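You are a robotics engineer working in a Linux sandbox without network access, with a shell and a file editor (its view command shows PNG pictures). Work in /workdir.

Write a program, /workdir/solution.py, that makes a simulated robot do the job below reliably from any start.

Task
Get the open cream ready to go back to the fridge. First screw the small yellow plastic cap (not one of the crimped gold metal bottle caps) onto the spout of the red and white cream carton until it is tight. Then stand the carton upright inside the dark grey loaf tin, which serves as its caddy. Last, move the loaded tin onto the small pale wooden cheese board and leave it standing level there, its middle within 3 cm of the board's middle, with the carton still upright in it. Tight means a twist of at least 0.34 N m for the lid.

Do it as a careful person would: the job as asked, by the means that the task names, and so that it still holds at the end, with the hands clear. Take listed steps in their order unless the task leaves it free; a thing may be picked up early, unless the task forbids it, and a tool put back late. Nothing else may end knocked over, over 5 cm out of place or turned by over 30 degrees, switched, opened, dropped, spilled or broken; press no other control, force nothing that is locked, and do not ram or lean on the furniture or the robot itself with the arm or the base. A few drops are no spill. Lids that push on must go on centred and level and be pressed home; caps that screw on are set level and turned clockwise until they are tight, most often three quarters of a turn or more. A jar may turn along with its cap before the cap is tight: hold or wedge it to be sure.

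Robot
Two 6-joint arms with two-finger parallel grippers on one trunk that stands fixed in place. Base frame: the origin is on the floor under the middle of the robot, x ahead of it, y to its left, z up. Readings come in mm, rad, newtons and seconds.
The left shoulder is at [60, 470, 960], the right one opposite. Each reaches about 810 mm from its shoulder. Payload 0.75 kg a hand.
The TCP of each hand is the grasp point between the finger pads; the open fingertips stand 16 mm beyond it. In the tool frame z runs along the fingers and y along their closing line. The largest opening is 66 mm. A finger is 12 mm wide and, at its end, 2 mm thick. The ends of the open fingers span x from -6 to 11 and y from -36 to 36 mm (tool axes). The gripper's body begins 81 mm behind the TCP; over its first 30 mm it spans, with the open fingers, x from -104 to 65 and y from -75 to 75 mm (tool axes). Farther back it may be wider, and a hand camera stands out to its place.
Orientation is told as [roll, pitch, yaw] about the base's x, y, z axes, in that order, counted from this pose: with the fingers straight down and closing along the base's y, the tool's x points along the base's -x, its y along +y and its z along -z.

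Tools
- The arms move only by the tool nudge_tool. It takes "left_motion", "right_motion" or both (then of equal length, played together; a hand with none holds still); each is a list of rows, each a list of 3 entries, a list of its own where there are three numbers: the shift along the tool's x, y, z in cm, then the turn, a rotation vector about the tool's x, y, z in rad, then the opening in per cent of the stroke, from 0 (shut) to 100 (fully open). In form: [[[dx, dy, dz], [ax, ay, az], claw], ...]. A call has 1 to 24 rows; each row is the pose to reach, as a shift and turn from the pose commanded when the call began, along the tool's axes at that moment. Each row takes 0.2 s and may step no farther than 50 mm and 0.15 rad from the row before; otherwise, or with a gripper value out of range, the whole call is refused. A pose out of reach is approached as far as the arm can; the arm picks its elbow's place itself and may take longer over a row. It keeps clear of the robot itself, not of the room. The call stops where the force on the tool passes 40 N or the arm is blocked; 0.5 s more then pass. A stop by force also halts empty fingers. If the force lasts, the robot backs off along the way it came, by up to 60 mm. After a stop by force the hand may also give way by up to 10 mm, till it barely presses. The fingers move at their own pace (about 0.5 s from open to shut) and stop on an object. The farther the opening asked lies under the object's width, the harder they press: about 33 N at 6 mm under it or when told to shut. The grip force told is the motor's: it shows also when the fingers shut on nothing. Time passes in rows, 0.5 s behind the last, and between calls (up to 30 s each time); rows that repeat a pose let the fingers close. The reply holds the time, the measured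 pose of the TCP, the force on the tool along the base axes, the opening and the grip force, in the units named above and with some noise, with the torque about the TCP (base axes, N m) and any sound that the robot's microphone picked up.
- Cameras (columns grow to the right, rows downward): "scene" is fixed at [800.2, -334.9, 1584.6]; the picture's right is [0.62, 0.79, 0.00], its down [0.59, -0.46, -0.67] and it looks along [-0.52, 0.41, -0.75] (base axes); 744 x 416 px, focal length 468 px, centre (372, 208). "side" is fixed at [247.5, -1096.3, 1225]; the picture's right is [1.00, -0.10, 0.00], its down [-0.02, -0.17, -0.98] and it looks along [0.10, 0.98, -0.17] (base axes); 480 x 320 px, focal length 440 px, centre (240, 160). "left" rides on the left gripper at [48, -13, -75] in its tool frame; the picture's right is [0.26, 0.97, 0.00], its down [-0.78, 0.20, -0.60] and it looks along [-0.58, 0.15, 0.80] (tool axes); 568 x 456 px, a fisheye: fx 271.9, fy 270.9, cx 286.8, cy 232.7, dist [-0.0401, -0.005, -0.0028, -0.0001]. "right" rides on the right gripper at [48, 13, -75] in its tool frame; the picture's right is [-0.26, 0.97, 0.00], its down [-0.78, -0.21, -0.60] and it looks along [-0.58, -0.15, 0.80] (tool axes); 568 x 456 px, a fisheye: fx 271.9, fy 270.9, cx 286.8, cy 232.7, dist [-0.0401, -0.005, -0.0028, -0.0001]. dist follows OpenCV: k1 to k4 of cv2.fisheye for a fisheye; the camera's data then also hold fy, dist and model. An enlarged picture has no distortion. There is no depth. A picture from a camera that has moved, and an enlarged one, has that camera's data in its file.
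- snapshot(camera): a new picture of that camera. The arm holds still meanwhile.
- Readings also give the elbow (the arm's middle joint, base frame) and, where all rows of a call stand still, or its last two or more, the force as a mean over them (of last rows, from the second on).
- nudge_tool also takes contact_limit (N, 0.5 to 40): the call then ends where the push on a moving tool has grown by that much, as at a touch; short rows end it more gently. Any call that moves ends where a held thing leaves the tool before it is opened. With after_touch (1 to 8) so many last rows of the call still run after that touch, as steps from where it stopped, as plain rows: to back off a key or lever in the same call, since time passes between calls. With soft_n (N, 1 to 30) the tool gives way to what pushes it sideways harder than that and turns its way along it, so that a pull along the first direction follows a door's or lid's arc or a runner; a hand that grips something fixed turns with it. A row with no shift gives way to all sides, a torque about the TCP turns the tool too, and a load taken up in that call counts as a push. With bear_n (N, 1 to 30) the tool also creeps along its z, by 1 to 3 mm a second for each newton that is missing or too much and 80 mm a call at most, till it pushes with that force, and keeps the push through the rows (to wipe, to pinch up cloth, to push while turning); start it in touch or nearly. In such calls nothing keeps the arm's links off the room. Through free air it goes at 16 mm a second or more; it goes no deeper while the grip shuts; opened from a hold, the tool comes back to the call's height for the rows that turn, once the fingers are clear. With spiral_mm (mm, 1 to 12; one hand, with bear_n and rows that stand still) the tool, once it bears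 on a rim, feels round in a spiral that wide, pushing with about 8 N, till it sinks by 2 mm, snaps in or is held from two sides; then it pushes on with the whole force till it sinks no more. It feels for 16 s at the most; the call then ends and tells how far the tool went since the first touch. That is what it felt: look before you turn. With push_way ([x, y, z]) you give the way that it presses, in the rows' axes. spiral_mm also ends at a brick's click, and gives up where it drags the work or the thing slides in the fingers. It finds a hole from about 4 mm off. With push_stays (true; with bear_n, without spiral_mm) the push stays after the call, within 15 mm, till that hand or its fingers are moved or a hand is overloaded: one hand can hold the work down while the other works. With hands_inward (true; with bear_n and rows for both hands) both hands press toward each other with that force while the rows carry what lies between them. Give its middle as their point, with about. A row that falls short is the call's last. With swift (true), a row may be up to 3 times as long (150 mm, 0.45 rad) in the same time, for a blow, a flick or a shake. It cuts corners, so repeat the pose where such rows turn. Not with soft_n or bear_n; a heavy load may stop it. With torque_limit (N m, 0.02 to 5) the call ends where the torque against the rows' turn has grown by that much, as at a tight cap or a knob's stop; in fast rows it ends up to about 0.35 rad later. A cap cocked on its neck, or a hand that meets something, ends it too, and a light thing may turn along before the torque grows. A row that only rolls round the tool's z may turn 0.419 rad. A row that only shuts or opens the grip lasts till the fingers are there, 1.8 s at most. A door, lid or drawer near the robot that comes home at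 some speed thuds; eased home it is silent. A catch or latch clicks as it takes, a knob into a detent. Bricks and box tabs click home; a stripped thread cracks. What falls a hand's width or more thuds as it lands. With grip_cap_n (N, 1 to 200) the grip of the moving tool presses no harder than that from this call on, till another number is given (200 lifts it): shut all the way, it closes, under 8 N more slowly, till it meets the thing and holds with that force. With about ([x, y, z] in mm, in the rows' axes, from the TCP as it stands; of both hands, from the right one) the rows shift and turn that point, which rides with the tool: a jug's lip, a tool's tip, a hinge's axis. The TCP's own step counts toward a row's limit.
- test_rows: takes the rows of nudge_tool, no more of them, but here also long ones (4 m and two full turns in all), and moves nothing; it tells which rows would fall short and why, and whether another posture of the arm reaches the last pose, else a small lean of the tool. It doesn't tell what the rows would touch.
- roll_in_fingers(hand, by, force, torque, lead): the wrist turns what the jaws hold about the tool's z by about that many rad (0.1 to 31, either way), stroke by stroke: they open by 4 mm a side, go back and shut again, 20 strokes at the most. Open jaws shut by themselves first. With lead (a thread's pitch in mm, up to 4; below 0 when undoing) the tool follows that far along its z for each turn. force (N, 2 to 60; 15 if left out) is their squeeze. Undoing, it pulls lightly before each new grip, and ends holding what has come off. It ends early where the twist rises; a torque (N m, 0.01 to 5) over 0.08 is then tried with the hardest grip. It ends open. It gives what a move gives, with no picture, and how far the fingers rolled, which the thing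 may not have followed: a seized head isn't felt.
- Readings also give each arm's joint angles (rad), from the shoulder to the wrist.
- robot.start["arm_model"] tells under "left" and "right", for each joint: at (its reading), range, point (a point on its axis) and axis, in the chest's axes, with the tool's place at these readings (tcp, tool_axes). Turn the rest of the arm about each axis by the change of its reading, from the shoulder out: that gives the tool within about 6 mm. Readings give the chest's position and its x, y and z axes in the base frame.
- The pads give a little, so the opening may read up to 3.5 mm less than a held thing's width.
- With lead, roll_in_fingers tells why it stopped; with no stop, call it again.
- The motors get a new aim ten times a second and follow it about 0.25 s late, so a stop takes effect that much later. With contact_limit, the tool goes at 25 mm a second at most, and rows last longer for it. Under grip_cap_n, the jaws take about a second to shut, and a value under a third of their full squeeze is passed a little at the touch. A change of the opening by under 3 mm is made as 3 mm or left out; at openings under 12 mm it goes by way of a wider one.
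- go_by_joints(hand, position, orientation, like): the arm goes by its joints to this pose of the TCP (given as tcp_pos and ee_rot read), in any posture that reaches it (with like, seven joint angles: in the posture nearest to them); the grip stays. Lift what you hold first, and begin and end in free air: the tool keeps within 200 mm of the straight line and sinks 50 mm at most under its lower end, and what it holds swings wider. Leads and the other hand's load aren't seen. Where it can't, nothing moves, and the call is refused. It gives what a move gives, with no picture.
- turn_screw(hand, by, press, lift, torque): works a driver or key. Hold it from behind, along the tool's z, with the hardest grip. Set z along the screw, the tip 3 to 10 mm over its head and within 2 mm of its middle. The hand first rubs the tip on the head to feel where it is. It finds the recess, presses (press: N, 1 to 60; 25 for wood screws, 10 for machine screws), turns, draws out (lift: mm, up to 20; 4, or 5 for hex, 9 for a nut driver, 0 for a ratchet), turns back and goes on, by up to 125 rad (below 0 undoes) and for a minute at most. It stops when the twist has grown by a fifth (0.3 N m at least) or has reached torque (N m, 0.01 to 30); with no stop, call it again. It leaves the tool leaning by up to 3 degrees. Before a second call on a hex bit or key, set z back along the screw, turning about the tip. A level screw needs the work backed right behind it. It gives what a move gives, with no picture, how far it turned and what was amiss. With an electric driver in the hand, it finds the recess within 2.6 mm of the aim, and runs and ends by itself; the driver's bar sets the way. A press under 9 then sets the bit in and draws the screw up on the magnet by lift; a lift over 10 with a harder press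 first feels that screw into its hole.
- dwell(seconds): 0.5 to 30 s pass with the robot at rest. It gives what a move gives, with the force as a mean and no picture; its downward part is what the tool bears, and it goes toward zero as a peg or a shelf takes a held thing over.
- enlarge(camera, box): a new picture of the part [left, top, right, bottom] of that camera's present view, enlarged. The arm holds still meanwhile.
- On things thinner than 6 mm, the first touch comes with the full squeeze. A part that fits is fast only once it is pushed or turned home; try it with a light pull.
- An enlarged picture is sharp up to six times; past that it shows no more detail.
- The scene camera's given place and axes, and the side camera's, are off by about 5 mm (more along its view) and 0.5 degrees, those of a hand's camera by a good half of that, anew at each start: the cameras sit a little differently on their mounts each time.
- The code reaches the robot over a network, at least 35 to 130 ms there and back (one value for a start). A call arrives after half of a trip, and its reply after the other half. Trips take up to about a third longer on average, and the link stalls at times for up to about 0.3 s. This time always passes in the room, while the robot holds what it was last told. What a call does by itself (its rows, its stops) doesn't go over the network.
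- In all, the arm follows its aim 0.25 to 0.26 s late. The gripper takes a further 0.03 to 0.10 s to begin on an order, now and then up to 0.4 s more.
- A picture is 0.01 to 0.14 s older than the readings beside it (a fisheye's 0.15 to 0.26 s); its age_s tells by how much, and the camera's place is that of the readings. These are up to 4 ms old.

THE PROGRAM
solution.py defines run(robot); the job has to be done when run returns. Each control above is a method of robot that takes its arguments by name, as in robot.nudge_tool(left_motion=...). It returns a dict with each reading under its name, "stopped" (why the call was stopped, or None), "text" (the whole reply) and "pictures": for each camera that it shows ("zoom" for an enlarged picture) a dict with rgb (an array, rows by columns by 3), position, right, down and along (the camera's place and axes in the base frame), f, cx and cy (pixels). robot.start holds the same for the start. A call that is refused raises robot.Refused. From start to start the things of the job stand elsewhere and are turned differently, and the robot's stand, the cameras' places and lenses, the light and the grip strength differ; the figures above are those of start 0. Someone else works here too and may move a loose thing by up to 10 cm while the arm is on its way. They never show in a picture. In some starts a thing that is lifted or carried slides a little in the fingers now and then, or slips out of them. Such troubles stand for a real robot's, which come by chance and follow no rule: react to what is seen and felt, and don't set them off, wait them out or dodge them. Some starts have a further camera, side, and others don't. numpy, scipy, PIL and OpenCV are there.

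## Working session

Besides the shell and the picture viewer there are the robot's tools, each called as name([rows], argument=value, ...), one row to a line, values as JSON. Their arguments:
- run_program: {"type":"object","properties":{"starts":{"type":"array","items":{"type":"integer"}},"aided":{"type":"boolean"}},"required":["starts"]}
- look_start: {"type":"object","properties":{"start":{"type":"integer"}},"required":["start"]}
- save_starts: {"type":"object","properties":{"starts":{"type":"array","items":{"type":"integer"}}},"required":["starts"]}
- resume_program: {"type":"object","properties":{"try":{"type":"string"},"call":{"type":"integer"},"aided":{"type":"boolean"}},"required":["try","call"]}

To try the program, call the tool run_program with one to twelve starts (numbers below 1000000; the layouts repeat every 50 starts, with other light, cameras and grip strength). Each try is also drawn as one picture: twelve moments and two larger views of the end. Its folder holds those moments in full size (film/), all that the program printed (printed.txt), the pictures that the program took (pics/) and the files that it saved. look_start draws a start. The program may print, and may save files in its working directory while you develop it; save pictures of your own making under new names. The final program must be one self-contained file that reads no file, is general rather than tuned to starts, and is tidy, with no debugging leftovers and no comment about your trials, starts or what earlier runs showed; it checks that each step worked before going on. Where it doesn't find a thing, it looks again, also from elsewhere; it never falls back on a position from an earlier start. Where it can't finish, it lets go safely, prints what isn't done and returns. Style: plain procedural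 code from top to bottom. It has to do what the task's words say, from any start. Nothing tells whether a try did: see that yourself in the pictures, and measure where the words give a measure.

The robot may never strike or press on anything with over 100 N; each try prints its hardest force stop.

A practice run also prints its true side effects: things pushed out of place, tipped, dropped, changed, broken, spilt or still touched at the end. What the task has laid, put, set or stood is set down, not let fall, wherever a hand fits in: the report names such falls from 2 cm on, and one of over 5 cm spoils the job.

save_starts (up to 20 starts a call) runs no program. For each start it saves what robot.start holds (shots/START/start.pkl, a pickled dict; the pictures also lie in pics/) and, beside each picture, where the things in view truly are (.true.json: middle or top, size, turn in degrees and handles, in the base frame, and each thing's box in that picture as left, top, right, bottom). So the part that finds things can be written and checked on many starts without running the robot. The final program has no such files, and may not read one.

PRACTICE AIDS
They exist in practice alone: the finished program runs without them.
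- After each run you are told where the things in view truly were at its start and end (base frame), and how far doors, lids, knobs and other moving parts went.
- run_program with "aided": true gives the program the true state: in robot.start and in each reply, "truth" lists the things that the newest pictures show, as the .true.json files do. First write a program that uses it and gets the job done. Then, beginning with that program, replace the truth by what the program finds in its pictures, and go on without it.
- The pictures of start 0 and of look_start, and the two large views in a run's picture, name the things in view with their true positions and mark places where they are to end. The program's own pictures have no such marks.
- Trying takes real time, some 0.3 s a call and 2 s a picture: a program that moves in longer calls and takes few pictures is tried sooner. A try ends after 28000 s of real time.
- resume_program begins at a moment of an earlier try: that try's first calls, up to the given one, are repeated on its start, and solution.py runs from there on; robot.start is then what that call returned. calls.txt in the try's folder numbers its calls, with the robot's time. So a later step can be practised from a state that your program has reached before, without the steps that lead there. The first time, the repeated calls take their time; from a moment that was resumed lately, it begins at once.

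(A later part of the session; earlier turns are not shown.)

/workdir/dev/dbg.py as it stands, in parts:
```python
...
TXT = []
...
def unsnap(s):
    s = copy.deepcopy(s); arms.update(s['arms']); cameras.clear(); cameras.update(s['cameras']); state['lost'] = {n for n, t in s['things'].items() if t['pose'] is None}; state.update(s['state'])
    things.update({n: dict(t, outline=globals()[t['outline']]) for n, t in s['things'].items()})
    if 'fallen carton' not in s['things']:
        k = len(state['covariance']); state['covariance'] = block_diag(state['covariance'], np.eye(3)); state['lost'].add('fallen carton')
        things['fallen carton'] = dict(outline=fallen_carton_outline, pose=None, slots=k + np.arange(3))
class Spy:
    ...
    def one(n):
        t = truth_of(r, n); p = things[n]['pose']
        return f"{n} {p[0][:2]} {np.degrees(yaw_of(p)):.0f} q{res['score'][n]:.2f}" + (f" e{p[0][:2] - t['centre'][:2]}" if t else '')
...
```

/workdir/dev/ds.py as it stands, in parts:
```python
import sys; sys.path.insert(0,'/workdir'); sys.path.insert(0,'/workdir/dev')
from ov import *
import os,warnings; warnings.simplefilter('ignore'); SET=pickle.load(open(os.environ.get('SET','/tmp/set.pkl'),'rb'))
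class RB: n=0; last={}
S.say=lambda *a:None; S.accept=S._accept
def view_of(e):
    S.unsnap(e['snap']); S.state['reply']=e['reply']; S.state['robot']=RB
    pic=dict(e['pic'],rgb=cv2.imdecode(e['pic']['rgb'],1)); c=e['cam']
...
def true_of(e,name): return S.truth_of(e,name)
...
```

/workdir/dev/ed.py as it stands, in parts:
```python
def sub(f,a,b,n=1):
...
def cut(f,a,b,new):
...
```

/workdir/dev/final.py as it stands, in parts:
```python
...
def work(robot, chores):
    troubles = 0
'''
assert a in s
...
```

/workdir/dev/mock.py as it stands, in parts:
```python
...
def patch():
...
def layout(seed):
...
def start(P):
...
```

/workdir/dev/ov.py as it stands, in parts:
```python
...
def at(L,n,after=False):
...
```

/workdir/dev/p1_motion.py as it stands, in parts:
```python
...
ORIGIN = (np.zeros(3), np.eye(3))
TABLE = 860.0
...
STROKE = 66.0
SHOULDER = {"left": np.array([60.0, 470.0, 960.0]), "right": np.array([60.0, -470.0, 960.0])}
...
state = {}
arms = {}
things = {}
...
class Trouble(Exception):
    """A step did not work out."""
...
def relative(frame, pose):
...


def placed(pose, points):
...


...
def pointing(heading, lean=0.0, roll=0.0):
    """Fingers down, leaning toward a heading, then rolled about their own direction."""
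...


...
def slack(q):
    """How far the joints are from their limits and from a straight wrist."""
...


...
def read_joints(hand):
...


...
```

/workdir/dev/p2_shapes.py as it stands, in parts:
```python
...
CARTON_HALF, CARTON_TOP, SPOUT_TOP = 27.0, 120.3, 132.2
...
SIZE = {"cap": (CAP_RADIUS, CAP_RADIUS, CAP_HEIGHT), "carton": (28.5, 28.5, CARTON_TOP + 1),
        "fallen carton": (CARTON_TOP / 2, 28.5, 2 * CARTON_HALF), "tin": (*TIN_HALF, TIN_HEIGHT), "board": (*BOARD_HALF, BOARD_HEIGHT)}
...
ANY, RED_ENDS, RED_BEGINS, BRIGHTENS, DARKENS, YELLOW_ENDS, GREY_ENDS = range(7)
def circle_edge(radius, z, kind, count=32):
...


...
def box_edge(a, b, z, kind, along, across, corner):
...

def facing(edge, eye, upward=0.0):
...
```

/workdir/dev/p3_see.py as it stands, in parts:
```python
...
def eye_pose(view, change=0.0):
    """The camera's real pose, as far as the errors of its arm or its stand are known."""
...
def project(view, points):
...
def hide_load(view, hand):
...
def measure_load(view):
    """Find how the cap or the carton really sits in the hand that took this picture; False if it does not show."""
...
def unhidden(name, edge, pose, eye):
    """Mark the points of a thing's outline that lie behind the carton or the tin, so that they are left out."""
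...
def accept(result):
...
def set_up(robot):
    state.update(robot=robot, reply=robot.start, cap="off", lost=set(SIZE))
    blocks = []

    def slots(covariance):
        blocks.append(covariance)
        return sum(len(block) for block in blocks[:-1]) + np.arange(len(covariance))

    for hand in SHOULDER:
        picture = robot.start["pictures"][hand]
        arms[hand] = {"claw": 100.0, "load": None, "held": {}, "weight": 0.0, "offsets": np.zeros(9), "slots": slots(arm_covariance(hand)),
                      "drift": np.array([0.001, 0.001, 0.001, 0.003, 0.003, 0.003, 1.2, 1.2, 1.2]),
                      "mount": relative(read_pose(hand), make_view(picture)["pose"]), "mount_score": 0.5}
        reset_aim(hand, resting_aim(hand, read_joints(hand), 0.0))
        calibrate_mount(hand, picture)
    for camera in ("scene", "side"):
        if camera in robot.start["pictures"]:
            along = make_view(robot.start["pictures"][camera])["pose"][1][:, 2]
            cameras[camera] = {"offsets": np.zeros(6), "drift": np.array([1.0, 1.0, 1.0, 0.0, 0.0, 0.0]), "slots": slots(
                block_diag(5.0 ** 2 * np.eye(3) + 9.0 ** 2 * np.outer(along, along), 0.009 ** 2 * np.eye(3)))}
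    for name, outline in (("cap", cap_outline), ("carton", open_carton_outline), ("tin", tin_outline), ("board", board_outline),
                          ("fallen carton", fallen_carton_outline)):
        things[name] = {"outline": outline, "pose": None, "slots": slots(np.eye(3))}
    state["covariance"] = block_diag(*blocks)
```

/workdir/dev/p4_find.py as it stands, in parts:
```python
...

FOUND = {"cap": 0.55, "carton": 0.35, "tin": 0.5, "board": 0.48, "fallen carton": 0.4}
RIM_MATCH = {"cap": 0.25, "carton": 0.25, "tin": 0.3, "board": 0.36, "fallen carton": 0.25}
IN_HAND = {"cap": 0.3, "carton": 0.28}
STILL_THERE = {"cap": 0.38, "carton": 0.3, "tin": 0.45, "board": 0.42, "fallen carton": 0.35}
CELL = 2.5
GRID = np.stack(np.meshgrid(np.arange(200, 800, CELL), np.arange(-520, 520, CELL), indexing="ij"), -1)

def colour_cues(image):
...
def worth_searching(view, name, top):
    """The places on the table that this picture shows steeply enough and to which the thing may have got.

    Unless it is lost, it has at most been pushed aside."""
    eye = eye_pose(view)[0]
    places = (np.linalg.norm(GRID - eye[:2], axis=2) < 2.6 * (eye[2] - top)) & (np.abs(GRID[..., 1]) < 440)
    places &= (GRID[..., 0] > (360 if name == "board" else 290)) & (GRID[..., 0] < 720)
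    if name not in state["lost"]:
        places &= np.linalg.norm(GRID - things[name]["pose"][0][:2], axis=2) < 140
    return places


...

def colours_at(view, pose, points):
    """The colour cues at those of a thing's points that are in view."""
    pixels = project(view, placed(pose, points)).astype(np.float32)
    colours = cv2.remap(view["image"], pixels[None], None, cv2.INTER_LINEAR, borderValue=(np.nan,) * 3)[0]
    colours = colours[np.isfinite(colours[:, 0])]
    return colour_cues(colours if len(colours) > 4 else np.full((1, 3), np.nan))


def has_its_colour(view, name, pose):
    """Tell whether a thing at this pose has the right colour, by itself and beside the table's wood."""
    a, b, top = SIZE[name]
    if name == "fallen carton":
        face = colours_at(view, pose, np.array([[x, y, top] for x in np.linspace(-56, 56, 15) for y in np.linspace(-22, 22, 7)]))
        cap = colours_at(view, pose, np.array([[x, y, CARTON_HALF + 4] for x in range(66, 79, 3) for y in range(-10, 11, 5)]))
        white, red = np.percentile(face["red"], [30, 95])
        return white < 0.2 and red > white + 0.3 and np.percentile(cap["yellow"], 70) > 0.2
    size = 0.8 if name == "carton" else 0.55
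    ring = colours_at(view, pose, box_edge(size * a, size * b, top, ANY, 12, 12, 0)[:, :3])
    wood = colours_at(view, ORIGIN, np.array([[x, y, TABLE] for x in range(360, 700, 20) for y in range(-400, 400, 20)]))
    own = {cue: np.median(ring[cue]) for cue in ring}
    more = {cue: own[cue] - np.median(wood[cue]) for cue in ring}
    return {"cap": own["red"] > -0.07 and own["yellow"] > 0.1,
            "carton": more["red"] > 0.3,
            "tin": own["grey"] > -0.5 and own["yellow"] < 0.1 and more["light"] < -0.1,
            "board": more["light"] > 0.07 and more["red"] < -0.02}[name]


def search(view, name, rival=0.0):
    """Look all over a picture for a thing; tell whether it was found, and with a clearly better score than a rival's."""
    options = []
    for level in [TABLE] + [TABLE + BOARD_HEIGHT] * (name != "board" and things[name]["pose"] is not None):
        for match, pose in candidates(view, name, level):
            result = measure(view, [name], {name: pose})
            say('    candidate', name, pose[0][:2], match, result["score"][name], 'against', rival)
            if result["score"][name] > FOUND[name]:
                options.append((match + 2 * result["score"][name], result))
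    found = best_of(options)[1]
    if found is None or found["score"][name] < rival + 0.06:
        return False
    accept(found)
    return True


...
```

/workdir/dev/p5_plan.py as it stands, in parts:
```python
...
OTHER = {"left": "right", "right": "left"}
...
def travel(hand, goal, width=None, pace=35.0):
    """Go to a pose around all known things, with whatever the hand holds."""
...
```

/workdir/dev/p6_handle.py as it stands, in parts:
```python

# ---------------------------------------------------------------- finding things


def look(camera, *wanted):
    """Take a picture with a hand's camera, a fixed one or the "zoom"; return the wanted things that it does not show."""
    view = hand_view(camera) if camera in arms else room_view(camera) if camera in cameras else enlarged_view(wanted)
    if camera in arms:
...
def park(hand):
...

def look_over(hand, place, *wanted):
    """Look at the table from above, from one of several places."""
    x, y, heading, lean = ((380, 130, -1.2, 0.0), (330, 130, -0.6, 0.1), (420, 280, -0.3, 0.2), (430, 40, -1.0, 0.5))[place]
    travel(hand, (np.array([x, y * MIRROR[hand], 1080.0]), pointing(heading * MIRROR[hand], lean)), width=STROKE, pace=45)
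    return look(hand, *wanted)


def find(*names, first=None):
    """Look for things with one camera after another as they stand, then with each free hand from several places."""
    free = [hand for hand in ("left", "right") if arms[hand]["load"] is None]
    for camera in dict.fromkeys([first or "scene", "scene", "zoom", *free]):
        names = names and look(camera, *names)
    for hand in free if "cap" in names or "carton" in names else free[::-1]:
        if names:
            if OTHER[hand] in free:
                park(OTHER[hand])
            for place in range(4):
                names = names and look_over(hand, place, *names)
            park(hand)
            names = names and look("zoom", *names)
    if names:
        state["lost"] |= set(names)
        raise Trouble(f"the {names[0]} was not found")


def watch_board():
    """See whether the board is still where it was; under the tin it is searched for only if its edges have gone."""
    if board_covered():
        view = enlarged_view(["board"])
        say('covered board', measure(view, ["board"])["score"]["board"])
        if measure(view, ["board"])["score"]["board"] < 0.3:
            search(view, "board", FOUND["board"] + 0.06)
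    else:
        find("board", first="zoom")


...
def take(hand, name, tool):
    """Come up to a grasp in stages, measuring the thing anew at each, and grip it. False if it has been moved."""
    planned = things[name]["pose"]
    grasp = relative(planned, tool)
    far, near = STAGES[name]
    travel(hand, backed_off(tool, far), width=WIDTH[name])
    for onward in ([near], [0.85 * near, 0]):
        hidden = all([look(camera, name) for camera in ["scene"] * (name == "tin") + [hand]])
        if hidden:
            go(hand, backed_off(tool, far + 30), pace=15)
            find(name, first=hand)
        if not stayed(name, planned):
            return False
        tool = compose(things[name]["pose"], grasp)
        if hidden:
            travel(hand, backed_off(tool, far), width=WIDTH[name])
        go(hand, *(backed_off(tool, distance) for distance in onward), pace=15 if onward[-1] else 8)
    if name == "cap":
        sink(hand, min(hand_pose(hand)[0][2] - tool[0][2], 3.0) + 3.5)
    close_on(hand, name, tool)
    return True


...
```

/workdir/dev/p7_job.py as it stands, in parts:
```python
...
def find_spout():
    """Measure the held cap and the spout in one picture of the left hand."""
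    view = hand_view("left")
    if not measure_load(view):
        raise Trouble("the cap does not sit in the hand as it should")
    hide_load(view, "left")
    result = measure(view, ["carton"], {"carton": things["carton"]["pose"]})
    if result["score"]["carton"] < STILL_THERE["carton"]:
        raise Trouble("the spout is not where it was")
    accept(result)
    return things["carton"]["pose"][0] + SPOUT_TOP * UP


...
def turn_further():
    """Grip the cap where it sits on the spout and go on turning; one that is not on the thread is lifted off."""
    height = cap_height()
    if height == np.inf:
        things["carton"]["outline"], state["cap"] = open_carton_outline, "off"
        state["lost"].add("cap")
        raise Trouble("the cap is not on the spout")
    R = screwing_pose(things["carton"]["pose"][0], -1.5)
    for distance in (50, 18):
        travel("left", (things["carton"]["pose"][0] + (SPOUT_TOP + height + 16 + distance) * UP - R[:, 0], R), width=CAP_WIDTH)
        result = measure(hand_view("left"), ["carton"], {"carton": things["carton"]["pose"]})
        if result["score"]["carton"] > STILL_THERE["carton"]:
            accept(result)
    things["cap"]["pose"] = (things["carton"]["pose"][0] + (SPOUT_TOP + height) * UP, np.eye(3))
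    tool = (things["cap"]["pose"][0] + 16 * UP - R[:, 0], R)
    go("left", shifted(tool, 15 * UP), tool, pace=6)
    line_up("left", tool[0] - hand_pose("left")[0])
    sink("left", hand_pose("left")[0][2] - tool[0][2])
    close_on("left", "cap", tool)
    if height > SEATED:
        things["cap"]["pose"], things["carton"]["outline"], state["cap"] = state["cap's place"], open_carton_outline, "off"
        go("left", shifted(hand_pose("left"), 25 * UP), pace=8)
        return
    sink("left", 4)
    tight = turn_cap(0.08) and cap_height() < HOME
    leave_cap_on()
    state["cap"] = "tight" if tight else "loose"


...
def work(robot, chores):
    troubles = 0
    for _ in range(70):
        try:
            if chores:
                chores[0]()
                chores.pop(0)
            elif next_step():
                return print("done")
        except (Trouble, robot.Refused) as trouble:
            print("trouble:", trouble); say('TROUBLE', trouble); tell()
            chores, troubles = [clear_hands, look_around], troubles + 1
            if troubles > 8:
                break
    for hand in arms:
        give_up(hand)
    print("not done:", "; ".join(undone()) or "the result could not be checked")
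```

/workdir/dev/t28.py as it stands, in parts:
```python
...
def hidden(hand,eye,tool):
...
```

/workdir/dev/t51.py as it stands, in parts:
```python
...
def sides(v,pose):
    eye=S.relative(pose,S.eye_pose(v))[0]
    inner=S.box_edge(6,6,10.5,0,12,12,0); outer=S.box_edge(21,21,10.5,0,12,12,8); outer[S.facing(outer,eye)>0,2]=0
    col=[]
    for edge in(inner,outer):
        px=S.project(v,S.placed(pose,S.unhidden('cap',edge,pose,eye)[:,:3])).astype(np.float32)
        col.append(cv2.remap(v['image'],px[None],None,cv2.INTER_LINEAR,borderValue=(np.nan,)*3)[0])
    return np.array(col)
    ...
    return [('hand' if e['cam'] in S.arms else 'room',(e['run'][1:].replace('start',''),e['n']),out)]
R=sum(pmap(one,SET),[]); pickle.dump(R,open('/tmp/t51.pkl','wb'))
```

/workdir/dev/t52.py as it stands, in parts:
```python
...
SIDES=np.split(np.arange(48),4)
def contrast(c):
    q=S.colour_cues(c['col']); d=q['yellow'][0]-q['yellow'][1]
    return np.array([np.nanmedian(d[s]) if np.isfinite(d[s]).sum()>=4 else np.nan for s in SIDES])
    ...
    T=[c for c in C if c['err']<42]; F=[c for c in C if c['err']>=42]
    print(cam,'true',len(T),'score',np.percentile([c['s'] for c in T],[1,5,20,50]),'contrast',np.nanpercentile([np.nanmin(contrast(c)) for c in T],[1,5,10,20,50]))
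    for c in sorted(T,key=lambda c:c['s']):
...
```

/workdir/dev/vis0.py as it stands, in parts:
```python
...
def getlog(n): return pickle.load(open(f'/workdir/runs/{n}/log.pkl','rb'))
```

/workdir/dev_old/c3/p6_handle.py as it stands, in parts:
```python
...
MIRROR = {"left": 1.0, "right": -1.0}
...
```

View /workdir/v/a.jpg

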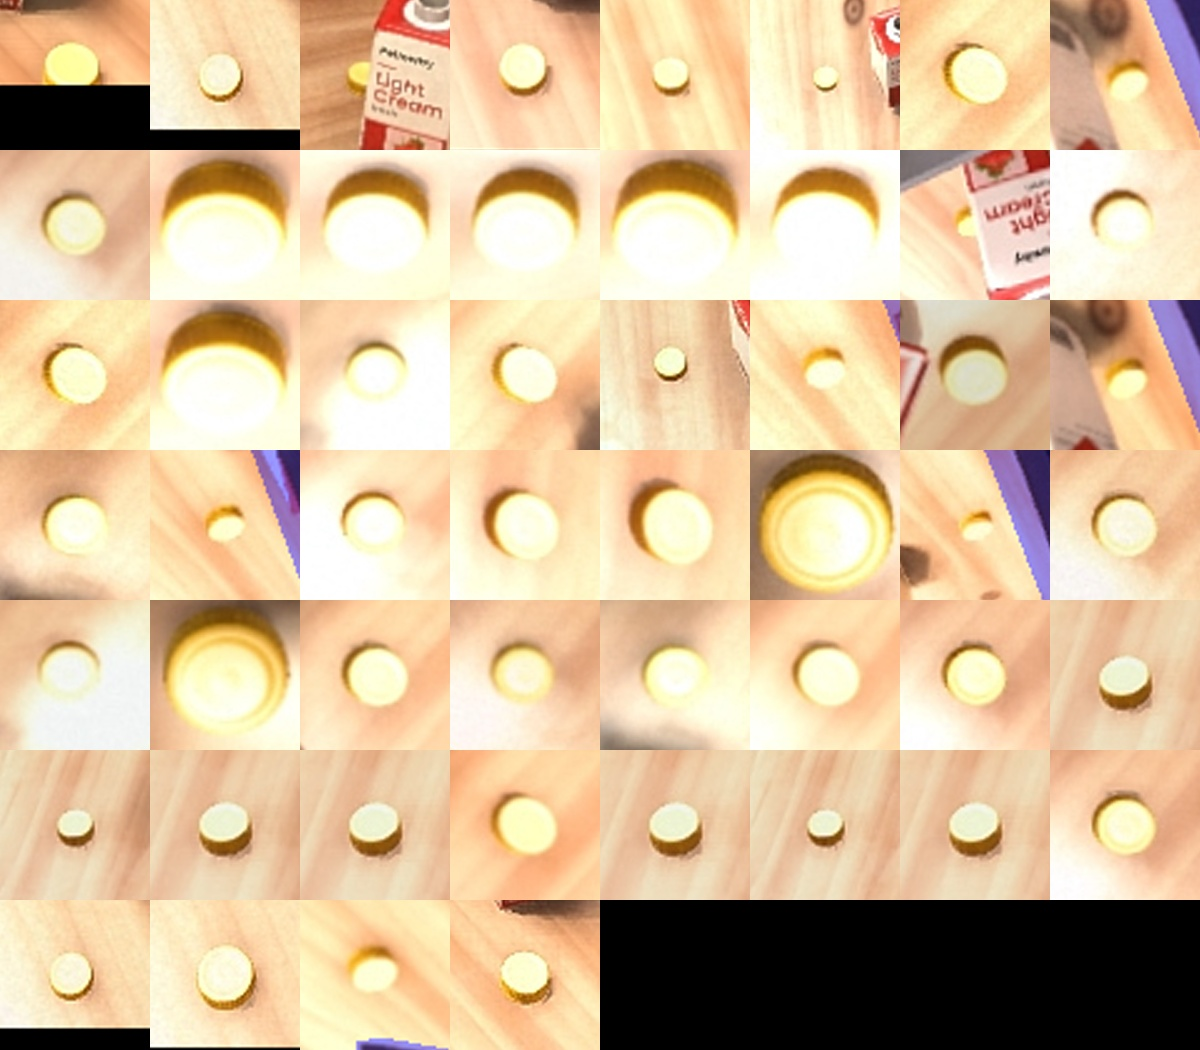

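```bash
cd /workdir/dev; python3 - <<'EOF'
s=open('t51.py').read()
s=s.replace("inner=S.box_edge(6,6,10.5,0,12,12,0)","inner=np.vstack([S.circle_edge(6,10.5,0,16),S.circle_edge(12,6,0,32)])").replace("/tmp/t51.pkl","/tmp/t54.pkl")
open('t54.py','w').write(s)
s=open('t52.py').read().replace('t51.pkl','t54.pkl').replace("d=q['yellow'][0]-q['yellow'][1]","d=np.nanpercentile(q['yellow'][0],PC)-q['yellow'][1]").replace("SIDES=","PC=int(sys.argv[1]); SIDES=",1).replace(">.1]",">.2]").replace("[:8]","[:6]")
s=s.replace("'contrast',np.nanpercentile([np.nanmin(contrast(c)) for c in T]","'contrast',np.nanpercentile([np.nanmin(contrast(c)) for c in T if c['s']>.5]")
open('t55.py','w').write(s)
EOF
python3 t54.py; python3 t55.py 85 | grep -v "   true "
```

```text
room true 265 score [0.38 0.57 0.74 0.83] contrast [0.13 0.24 0.3  0.37 0.55]
   false ('41_209', 144) [444. 302.] m 0.59 s 0.81 [ nan 0.37 0.35  nan]
   false ('36_168', 130) [ 676. -269.] m 0.52 s 0.70 [nan nan nan nan]
   false ('00_200', 0) [468.  49.] m 0.39 s 0.66 [0.05 0.24 0.23 0.01]
   false ('00_9', 0) [477. -44.] m 0.36 s 0.62 [0.02 0.18 0.03 0.22]
   false ('41_168', 121) [ 672. -270.] m 0.56 s 0.61 [nan nan nan nan]
   false ('00_218', 0) [ 593. -190.] m 0.45 s 0.59 [0.19 0.08 0.02 0.25]
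   false+ ('41_209', 144) [444. 302.] m 0.59 s 0.81 [ nan 0.37 0.35  nan]
   false+ ('00_314', 0) [ 645. -217.] m 0.36 s 0.54 [ nan 0.37 0.36 0.35]
   false+ ('36_168', 130) [ 682. -120.] m 0.53 s 0.54 [0.39  nan 0.43 0.41]
   false+ ('00_301', 0) [ 645. -220.] m 0.32 s 0.51 [ nan 0.44 0.41  nan]
   false+ ('41_115', 4) [654. -43.] m 0.32 s 0.49 [ nan 0.25 0.26 0.24]
   false+ ('34_110', 123) [ 689. -206.] m 0.31 s 0.49 [0.3   nan  nan 0.23]
hand true 178 score [0.34 0.4  0.56 0.7 ] contrast [0.14 0.21 0.24 0.33 0.57]
   false ('33_59', 12) [603. -63.] m 0.32 s 0.67 [0.17 0.12 0.07 0.16]
   false ('30_58', 8) [ 655. -279.] m 0.36 s 0.63 [0.2  0.11 0.06 0.17]
   false ('33_53', 101) [677. -87.] m 0.72 s 0.61 [0.64  nan 0.71  nan]
   false ('30_2', 74) [674. 120.] m 0.25 s 0.59 [0.56  nan 0.57  nan]
   false ('30_2', 5) [518. 280.] m 0.35 s 0.59 [0.06  nan 0.05 0.  ]
   false ('34_104', 8) [ 581. -229.] m 0.41 s 0.59 [0.26 0.1  0.05 0.19]
   false+ ('33_53', 101) [677. -87.] m 0.72 s 0.61 [0.64  nan 0.71  nan]
   false+ ('30_2', 74) [674. 120.] m 0.25 s 0.59 [0.56  nan 0.57  nan]
   false+ ('33_54', 128) [655. -33.] m 0.33 s 0.57 [ nan 0.57  nan 0.64]
   false+ ('34_117', 12) [ 709. -150.] m 0.40 s 0.57 [0.24  nan  nan 0.25]
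   false+ ('30_13', 12) [ 561. -205.] m 0.34 s 0.49 [0.23  nan  nan 0.25]
   false+ ('34_117', 12) [ 705. -157.] m 0.40 s 0.45 [0.22  nan  nan 0.28]
```

```bash
cd /workdir/dev; python3 - <<'EOF'
from ed import *
f='p4_find.py'
sub(f,'"tin": 0.5, "board": 0.48, "fallen carton": 0.4}','"tin": 0.5, "board": 0.42, "fallen carton": 0.4}')
sub(f,'"tin": 0.3, "board": 0.36,','"tin": 0.3, "board": 0.3,')
sub(f,'"tin": 0.45, "board": 0.42, "fallen carton": 0.35}','"tin": 0.45, "board": 0.4, "fallen carton": 0.35}')
cut(f,'def colours_at','def search(','''def colours_at(view, pose, points):
    """The colour cues at a thing's points; NaN where they are hidden."""
    pixels = project(view, placed(pose, np.array(points)[:, :3])).astype(np.float32)
    return colour_cues(cv2.remap(view["image"], pixels[None], None, cv2.INTER_LINEAR, borderValue=(np.nan,) * 3)[0])


def typical(values, rank=50):
    """A percentile of the values that are in view; NaN if hardly any are."""
    values = values[np.isfinite(values)]
    return np.percentile(values, rank) if len(values) > 3 else np.nan


def has_its_colour(view, name, pose):
    """Tell whether a thing at this pose has the right colour, by itself and beside the table's wood."""
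    a, b, top = SIZE[name]
    if name == "fallen carton":
        face = colours_at(view, pose, list(product(np.linspace(-56, 56, 15), np.linspace(-22, 22, 7), [top])))
        cap = colours_at(view, pose, list(product(range(66, 79, 3), range(-10, 11, 5), [CARTON_HALF + 4])))
        white, red = typical(face["red"], 30), typical(face["red"], 95)
        return white < 0.2 and red > white + 0.3 and typical(cap["yellow"], 70) > 0.2
    size = {"cap": 0.65, "carton": 0.8}.get(name, 0.55)
    ring = colours_at(view, pose, box_edge(size * a, size * b, top - 3 * (name == "cap"), ANY, 12, 12, 0))
    wood = colours_at(view, ORIGIN, list(product(range(360, 700, 20), range(-400, 400, 20), [TABLE])))
    own = {cue: typical(ring[cue]) for cue in ring}
    more = {cue: own[cue] - typical(wood[cue]) for cue in ring}
    return {"cap": own["red"] > -0.07 and typical(ring["yellow"], 85) > 0.12,
            "carton": more["red"] > 0.3,
            "tin": own["grey"] > -0.5 and own["yellow"] < 0.1 and more["light"] < -0.1,
            "board": more["light"] > 0.07 and more["red"] < -0.02}[name]


def stands_out(view, name, pose):
    """Tell whether the cap or the board differs from what lies beside it on each side that shows, and three do."""
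    (a, b, top), eye = SIZE[name], relative(pose, eye_pose(view))[0]
    if name == "cap":
        within, beside = np.vstack([circle_edge(6, top, ANY, 16), circle_edge(12, 6, ANY)]), box_edge(21, 21, top, ANY, 12, 12, 8)
    else:
        within, beside = box_edge(a - 12, b - 12, top, ANY, 12, 12, 0), box_edge(a + 12, b + 12, top, ANY, 12, 12, 24)
    beside[facing(beside, eye) > 0, 2] = 0
    within, beside = (colours_at(view, pose, unhidden(name, edge, pose, eye)) for edge in (within, beside))
    if name == "cap":
        contrast = typical(within["yellow"], 85) - beside["yellow"]
    else:
        contrast = sum(sign * (within[cue] - beside[cue]) for cue, sign in (("yellow", 1), ("light", 1), ("red", -1)))
        contrast[beside["light"] > BURNT] = np.nan
    sides = np.array([typical(side) for side in np.split(contrast, 4)])
    return np.sum(sides > 0.12) >= 3 and not np.any(sides <= 0.12)


''')
sub(f,'CELL = 2.5\n','BURNT = 6.63\nCELL = 2.5\n')
sub(f,'''            if result["score"][name] > FOUND[name]:
''','''            if result["score"][name] > FOUND[name] and (name not in ("cap", "board") or stands_out(view, name, result["seen at"][name])):
''')
sub(f,'''    if name not in state["lost"]:
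''','''    if name == "cap":
        places &= np.linalg.norm(GRID - SHOULDER["left"][:2], axis=2) < 690
    if name not in state["lost"]:
''')
f='p6_handle.py'
sub(f,'search(view, "board", FOUND["board"] + 0.06)','search(view, "board", FOUND["board"])')
cut(f,'def look_over','def watch_board','''def look_over(hand, place, *wanted):
    """Look at the table from above, from one of the lookouts; after each trouble they lie a little differently."""
    x, y, heading, lean = LOOKOUTS[place] + np.sin(state["troubles"] * np.array([2.1, 3.7, 4.9, 0])) * [15, 25, 0.3, 0]
    travel(hand, (np.array([x, y * MIRROR[hand], 1080.0]), pointing(heading * MIRROR[hand], lean)), width=STROKE, pace=45)
    return look(hand, *wanted)


def find(*names, first=None):
    """Look for things with one camera after another as they stand, then with each free hand from place after place.

    That gets round what hides them and round the lamps' glare on the table."""
    free = [hand for hand in ("left", "right") if arms[hand]["load"] is None]
    for camera in dict.fromkeys([first or "scene", "scene", "zoom", *free]):
        names = names and look(camera, *names)
    for hand in free if "cap" in names or "carton" in names else free[::-1]:
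        if names:
            if OTHER[hand] in free:
                park(OTHER[hand])
            for place in range(len(LOOKOUTS)):
                names = names and look_over(hand, place, *names)
                if place % 2:
                    names = names and look("zoom", *names)
            park(hand)
    if names:
        state["lost"] |= set(names)
        raise Trouble(f"the {names[0]} was not found")


''')
sub(f,'''# ---------------------------------------------------------------- finding things

''','''# ---------------------------------------------------------------- finding things

# Places of the left hand (x, y, heading, lean), mirrored for the right one.
LOOKOUTS = np.array([(380, 130, -1.2, 0.0), (330, 130, -0.6, 0.1), (420, 280, -0.3, 0.2), (430, 40, -1.0, 0.5),
                     (330, 30, -0.3, 0.2), (280, 280, -0.5, 0.0), (490, 380, -0.7, 0.1), (510, 200, -0.2, 0.4)])
''')
sub('p3_see.py','cap="off", lost=set(SIZE))','cap="off", lost=set(SIZE), troubles=0)')
f='p7_job.py'
sub(f,'''    troubles = 0
    for _ in range(70):''','''    for _ in range(70):''')
sub(f,'''            chores, troubles = [clear_hands, look_around], troubles + 1
            if troubles > 8:''','''            chores, state["troubles"] = [clear_hands, look_around], state["troubles"] + 1
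            if state["troubles"] > 8:''')
sub(f,'''    if result["score"]["carton"] < STILL_THERE["carton"]:
        raise Trouble("the spout is not where it was")
    accept(result)
    return''','''    if result["score"]["carton"] > STILL_THERE["carton"]:
        accept(result)
    elif not search(view, "carton"):
        raise Trouble("the spout is not where it was")
    return''')
sub('dbg.py',"state.update(s['state'])","state['troubles'] = 0; state.update(s['state'])")
EOF
cat final.py; cd ..; sh b.sh; python3 - <<'EOF' 2>&1 | tail -30
import sys; sys.path.insert(0,'dev')
from ov import *
L=getlog('041_start306'); v=at(L,58); S.measure_load(v); S.hide_load(v,'left'); print(S.things['carton']['pose'][0], S.search(v,'carton'),S.things['carton']['pose'][0], S.TXT[-4:])
import mock as M
M.patch(); M.start(M.layout(1))
for t in range(9):
  S.state['troubles']=t
  for h in S.arms:
    sl=[]
    for k in range(8):
        try: S.look_over(h,k); q=S.read_joints(h); sl.append((round(S.slack(q),2),round(q[2],2)))
        except S.Trouble as e: sl.append('X')
    S.park(h)
    if h=='left' or 'X' in sl: print(t,h,*[str(s).replace('np.float64','').replace(' ','') for s in sl])
EOF
```

```text
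"build the tidy solution.py from the parts"
import glob,re,ast
src=''.join(open(f).read() for f in sorted(glob.glob('/workdir/dev/p[1-7]_*.py')))
out=[]
for line in src.split('\n'):
    if re.match(r"\s*(say\(|show\(|tell\(|state\['dbg'\])",line): continue
    out.append(re.sub(r"; (say|show|tell)\(.*$",'',line))
s='\n'.join(out)
a='''    set_up(robot)
    work(robot, [survey])


def work(robot, chores):
    troubles = 0
'''
assert a in s
s=s.replace(a,'''    set_up(robot)
    chores, troubles = [survey], 0
''')
ast.parse(s); assert not re.search(r"\b(say|show|tell)\(|dbg|truth",s)
open('/workdir/solution.py','w').write(s)
print(len(s.split('\n')),'lines, longest',max(map(len,s.split('\n'))))
[427.86 144.35 860.  ] False [427.86 144.35 860.  ] ['[107 #0]   load cap 0.64 moved [ 0.56  0.14 -2.44] [0. 0. 0.] tilt [ 0.06 -0.07]', '[107 #0]     candidate carton [417.5 147.5] 0.51 0.34 against 0.00']
0 left (0.35,(0.93)) (0.55,(1.25)) (0.72,(1.48)) (0.58,(1.0)) (0.36,(0.78)) (0.53,(1.75)) (0.53,(1.22)) (0.68,(1.1))
1 left (0.28,(0.77)) (0.53,(1.16)) (0.7,(1.41)) (0.35,(0.77)) (0.24,(0.66)) (0.53,(1.69)) (0.48,(1.11)) (0.6,(1.02))
2 left (0.41,(1.1)) (0.59,(1.38)) (0.73,(1.57)) (0.73,(1.15)) (0.55,(1.01)) (0.53,(1.82)) (0.55,(1.3)) (0.83,(1.25))
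3 left (0.28,(0.77)) (0.5,(1.13)) (0.68,(1.41)) (0.43,(0.85)) X (0.53,(1.69)) (0.54,(1.2)) (0.5,(0.92))
3 right (0.28,(0.77)) (0.5,(1.13)) (0.68,(1.41)) (0.43,(0.85)) X (0.53,(1.69)) (0.54,(1.2)) (0.5,(0.92))
4 left (0.36,(0.96)) (0.55,(1.28)) (0.7,(1.46)) (0.63,(1.05)) (0.4,(0.82)) (0.53,(1.76)) (0.53,(1.17)) (0.64,(1.06))
5 left (0.35,(0.95)) (0.56,(1.26)) (0.73,(1.52)) (0.57,(0.99)) (0.39,(0.81)) (0.53,(1.76)) (0.54,(1.27)) (0.74,(1.16))
6 left (0.33,(0.9)) (0.55,(1.23)) (0.72,(1.47)) (0.49,(0.91)) (0.37,(0.79)) (0.53,(1.74)) (0.51,(1.19)) (0.69,(1.11))
7 left (0.36,(0.95)) (0.56,(1.28)) (0.71,(1.47)) (0.62,(1.04)) (0.42,(0.84)) (0.53,(1.75)) (0.52,(1.17)) (0.66,(1.08))
8 left (0.32,(0.85)) (0.51,(1.17)) (0.68,(1.46)) (0.5,(0.92)) (0.0,(0.42)) (0.53,(1.73)) (0.56,(1.27)) (0.57,(0.99))
```

```bash
cd /workdir; ls; wc -l dev/p[1-7]_*.py; cat b.sh; cat dev/final.py
```

```text
b.sh
dev
dev_old
pics
runs
shots
solution.py
start0
tools.py
v
  309 dev/p1_motion.py
  149 dev/p2_shapes.py
  347 dev/p3_see.py
  189 dev/p4_find.py
  336 dev/p5_plan.py
  265 dev/p6_handle.py
  317 dev/p7_job.py
 1912 total
cd /workdir; cat dev/p[1-7]_*.py "$@" dev/dbg.py > solution.py; python3 -c "import solution"
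"build the tidy solution.py from the parts"
import glob,re,ast
src=''.join(open(f).read() for f in sorted(glob.glob('/workdir/dev/p[1-7]_*.py')))
out=[]
for line in src.split('\n'):
    if re.match(r"\s*(say\(|show\(|tell\(|state\['dbg'\])",line): continue
    out.append(re.sub(r"; (say|show|tell)\(.*$",'',line))
s='\n'.join(out)
a='''    set_up(robot)
    work(robot, [survey])


def work(robot, chores):
    troubles = 0
'''
assert a in s
s=s.replace(a,'''    set_up(robot)
    chores, troubles = [survey], 0
''')
ast.parse(s); assert not re.search(r"\b(say|show|tell)\(|dbg|truth",s)
open('/workdir/solution.py','w').write(s)
print(len(s.split('\n')),'lines, longest',max(map(len,s.split('\n'))))
```

```bash
cd /workdir; cat dev/p6_handle.py
```

```text
# ---------------------------------------------------------------- finding things

# Places of the left hand (x, y, heading, lean), mirrored for the right one.
LOOKOUTS = np.array([(380, 130, -1.2, 0.0), (330, 130, -0.6, 0.1), (420, 280, -0.3, 0.2), (430, 40, -1.0, 0.5),
                     (330, 30, -0.3, 0.2), (280, 280, -0.5, 0.0), (490, 380, -0.7, 0.1), (510, 200, -0.2, 0.4)])

def look(camera, *wanted):
    """Take a picture with a hand's camera, a fixed one or the "zoom"; return the wanted things that it does not show."""
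    view = hand_view(camera) if camera in arms else room_view(camera) if camera in cameras else enlarged_view(wanted)
    if camera in arms:
        if arms[camera]["load"] in IN_HAND:
            measure_load(view)
        for hand in arms:
            hide_load(view, hand)
    seen = see(view, wanted, [name for name in things if name not in wanted])
    return [name for name in wanted if name not in seen]


def park(hand):
    goal = (np.array([175.0, 290 * MIRROR[hand], 1070.0]), pointing(-0.75 * MIRROR[hand], 0.1))
    if np.linalg.norm(hand_pose(hand)[0] - goal[0]) > 30:
        travel(hand, goal, width=STROKE, pace=45)


def look_over(hand, place, *wanted):
    """Look at the table from above, from one of the lookouts; after each trouble they lie a little differently."""
    x, y, heading, lean = LOOKOUTS[place] + np.sin(state["troubles"] * np.array([2.1, 3.7, 4.9, 0])) * [15, 25, 0.3, 0]
    travel(hand, (np.array([x, y * MIRROR[hand], 1080.0]), pointing(heading * MIRROR[hand], lean)), width=STROKE, pace=45)
    return look(hand, *wanted)


def find(*names, first=None):
    """Look for things with one camera after another as they stand, then with each free hand from place after place.

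    That gets round what hides them and round the lamps' glare on the table."""
    free = [hand for hand in ("left", "right") if arms[hand]["load"] is None]
    for camera in dict.fromkeys([first or "scene", "scene", "zoom", *free]):
        names = names and look(camera, *names)
    for hand in free if "cap" in names or "carton" in names else free[::-1]:
        if names:
            if OTHER[hand] in free:
                park(OTHER[hand])
            for place in range(len(LOOKOUTS)):
                names = names and look_over(hand, place, *names)
                if place % 2:
                    names = names and look("zoom", *names)
            park(hand)
    if names:
        state["lost"] |= set(names)
        raise Trouble(f"the {names[0]} was not found")


def watch_board():
    """See whether the board is still where it was; under the tin it is searched for only if its edges have gone."""
    if board_covered():
        view = enlarged_view(["board"])
        say('covered board', measure(view, ["board"])["score"]["board"])
        if measure(view, ["board"])["score"]["board"] < 0.3:
            search(view, "board", FOUND["board"])
    else:
        find("board", first="zoom")


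def survey():
    """Find all four things in two pictures at least, and learn from them how far each hand is from where it is read."""
    names = ["tin", "carton", "board", "cap"]
    look("scene", *names)
    state["lost"] |= set(names)
    for hand in arms:
        park(hand)
    names = look("zoom", *names)
    if "side" in cameras:
        look("side")
    for hand in ("right", "left"):
        park(OTHER[hand])
        for place in range(4):
            names = look_over(hand, place, *names)
            if np.trace(state["covariance"][np.ix_(arms[hand]["slots"][3:6], arms[hand]["slots"][3:6])]) < np.radians(2.4) ** 2:
                break
    find(*names)


# ---------------------------------------------------------------- taking, carrying and setting down

WIDTH = {"cap": CAP_WIDTH, "carton": STROKE, "fallen carton": STROKE, "tin": TIN_WIDTH}
STAGES = {"cap": (50, 16), "carton": (80, 45), "fallen carton": (85, 55), "tin": (80, 48)}
WEIGHT = {"cap": 0.0, "carton": 2.5, "fallen carton": 2.5, "tin": 3.5}
SQUEEZE = {"cap": 200, "carton": 15, "fallen carton": 15, "tin": 200}
HELD_OPENING = {"cap": (21.0, 30.0), "carton": (48.0, 61.0), "fallen carton": (48.0, 61.0), "tin": (1.0, 14.0)}
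SYMMETRY = {"cap": 1e-9, "carton": np.pi / 2, "fallen carton": 2 * np.pi, "tin": np.pi}


def chosen(option, what):
    merit, choice = option
    if merit < 0.1:
        raise Trouble(f"there is no room to {what}")
    return choice


def stayed(name, before):
    """Tell whether a thing is still about where it was, and keep counting its turn from the same side."""
    p, turn = things[name]["pose"][0], wrap(yaw_of(things[name]["pose"]) - yaw_of(before), SYMMETRY[name])
    things[name]["pose"] = (p, rot_z(turn) @ before[1])
    return flat(p - before[0]) < 14 and abs(turn) < 0.15


def check_hold(hand):
    name = arms[hand]["load"]
    if name and not HELD_OPENING[name][0] < opening(hand) < HELD_OPENING[name][1]:
        state["lost"] |= set(arms[hand]["held"])
        arms[hand].update(load=None, held={}, weight=0.0)
        raise Trouble(f"the {name} is not in the {hand} hand")


def close_on(hand, name, tool):
    """Grip a thing, which centres it between the fingers; a carton in the tin rides along."""
    miss = relative(hand_pose(hand), tool)[0] * [1, 0, 1]
    names = [name] + ["carton"] * (name == "tin" and inside(things["carton"]["pose"][0], "tin"))
    arms[hand].update(load=name, held={other: shifted(relative(tool, things[other]["pose"]), miss) for other in names})
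    say('close on', name, 'miss', relative(hand_pose(hand), tool)[0])
    grip(hand, 0, grip_cap_n=SQUEEZE[name])
    show(hand, 'gripped'); tell(name)
    check_hold(hand)


def take(hand, name, tool):
    """Come up to a grasp in stages, measuring the thing anew at each, and grip it. False if it has been moved."""
    planned = things[name]["pose"]
    grasp = relative(planned, tool)
    far, near = STAGES[name]
    travel(hand, backed_off(tool, far), width=WIDTH[name])
    for onward in ([near], [0.85 * near, 0]):
        hidden = all([look(camera, name) for camera in ["scene"] * (name == "tin") + [hand]])
        if hidden:
            go(hand, backed_off(tool, far + 30), pace=15)
            find(name, first=hand)
        if not stayed(name, planned):
            return False
        tool = compose(things[name]["pose"], grasp)
        if hidden:
            travel(hand, backed_off(tool, far), width=WIDTH[name])
        go(hand, *(backed_off(tool, distance) for distance in onward), pace=15 if onward[-1] else 8)
    if name == "cap":
        sink(hand, min(hand_pose(hand)[0][2] - tool[0][2], 3.0) + 3.5)
    close_on(hand, name, tool)
    return True


def let_go(hand):
    """Open the fingers, note where the load stands and draw back."""
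    arm, q, gripped = arms[hand], read_joints(hand), arms[hand]["load"]
    grip(hand, WIDTH[gripped])
    show(hand, 'let go'); tell(*arm['held'])
    for name in list(arm["held"]):
        held = arm["held"].pop(name)
        p, R = compose(true_pose(hand, q), held)
        things[name]["pose"] = (at_height(p, level_at(name, p)), rot_z(yaw_of((p, R))))
        link = link_of(lambda change: compose(true_pose(hand, q, arm["offsets"] + change), held), 9)
        tie(state["covariance"], name, arm, link, 4.0, 0.05)
    arm["load"] = None
    go(hand, backed_off(hand_pose(hand), STAGES[gripped][0]), pace=15)


def lift(hand, height=16.0):
    """Raise the load straight up, and see how it sits in the fingers."""
    go(hand, shifted(hand_pose(hand), height * UP), pace=8, weight=sum(WEIGHT[name] for name in arms[hand]["held"]))
    show(hand, 'lifted'); tell(*arms[hand]['held'])
    if arms[hand]["load"] in IN_HAND:
        measure_load(hand_view(hand))


def tool_at(hand, goal):
    """The hand's pose that puts its load at a goal."""
    return tool_for(goal, arms[hand]["held"][arms[hand]["load"]])


def carry(hand, goal, clearance=16.0):
    travel(hand, shifted(tool_at(hand, goal), clearance * UP), pace=20 if arms[hand]["load"] == "cap" else 13)
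    show(hand, f'over {tool_at(hand, goal)[0] + clearance * UP}'); tell()


def set_down(hand, goal):
    """Lower the load from above a goal till it stands, and let go."""
    tool = tool_at(hand, goal)
    go(hand, (at_height(tool[0], hand_pose(hand)[0][2] - 2), tool[1]), shifted(tool, 12 * UP), pace=12, ease=False)
    show(hand, 'low'); tell(*arms[hand]['held'])
    go(hand, shifted(tool, -3 * UP), pace=3, weight=0.0, free=False)
    show(hand, f'down {tool[0]} goal {goal[0]}'); tell(*arms[hand]['held'])
    let_go(hand)


def put(hand, goal, height=16.0):
    lift(hand, height)
    carry(hand, goal)
    set_down(hand, goal)


def move_carton(target):
    tool, goal = chosen(best_carton_move(things["carton"]["pose"], target, obstacles("left")), "move the carton")
    if take("left", "carton", tool):
        put("left", goal)


def raise_carton():
    """Stand the fallen carton up again, or first lay it where there is room for that."""
    pose, poses = things["fallen carton"]["pose"], standing()
    option = best_raising(pose, poses)
    at_once = option[0] > 0.35
    hand, tool, goal = chosen(option if at_once else best_relaying(pose, poses), "stand the carton up again")
    say('raise', at_once, hand, goal[0], np.degrees(yaw_of(goal)))
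    park(OTHER[hand])
    if not take(hand, "fallen carton", tool):
        return
    if at_once:
        arms[hand].update(load="carton", held={"carton": compose(arms[hand]["held"]["fallen carton"], LYING)})
        things["carton"]["pose"], things["fallen carton"]["pose"] = goal, None
        state["lost"].add("fallen carton")
    put(hand, goal, 60.0 if at_once else 35.0)
    find("carton" if at_once else "fallen carton", first=hand)


def shift_tin(target):
    hand, tool, goal = chosen(best_tin_move(things["tin"]["pose"], target, standing()), "take the tin")
    park(OTHER[hand])
    if take(hand, "tin", tool):
        put(hand, goal)
        park(hand)
        find("tin")


def make_room():
    """Move one thing, so that one hand can hold the carton while the other picks up the cap and screws it on."""
    poses = standing()
    merit, spot = best_work_spot(without(poses, "carton"))
    say('spot', merit, spot and spot[0])
    if merit > 0.62:
        return move_carton(spot)
    spots = work_spots(without(poses, "carton", "cap"))
    if "cap" in poses and spots and spots[0][0] > 0.75:
        merit, choice = best_cap_move(poses, spots[0][1])
        if merit > 0.3:
            if take("left", "cap", choice[0]):
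                put("left", choice[1])
            return
    if poses["tin"][0][1] > -115 or not spots:
        shift_tin((np.array([poses["tin"][0][0], min(poses["tin"][0][1] - 40, -130), TABLE]), rot_z(np.pi / 2)))
    else:
        move_carton(max((spot for _, spot in spots), key=lambda spot: min(flat(spot[0] - pose[0]) for pose in poses.values())))


def hold_carton():
    """Take the carton from the side with the right hand, after making room for that if need be."""
    carton, poses = things["carton"]["pose"], without(standing(), "carton")
    heading = hold_heading(carton)
    merit = min(hold_merit(carton, heading, poses), cap_merit(carton, heading, poses))
    say('as it is', merit)
    if merit < 0.45:
        park("right")
        make_room()
    else:
        park("left")
        if take("right", "carton", hold_grasp(carton, heading)) and not measure_load(hand_view("right")):
            raise Trouble("the carton does not sit in the hand as it should")
```

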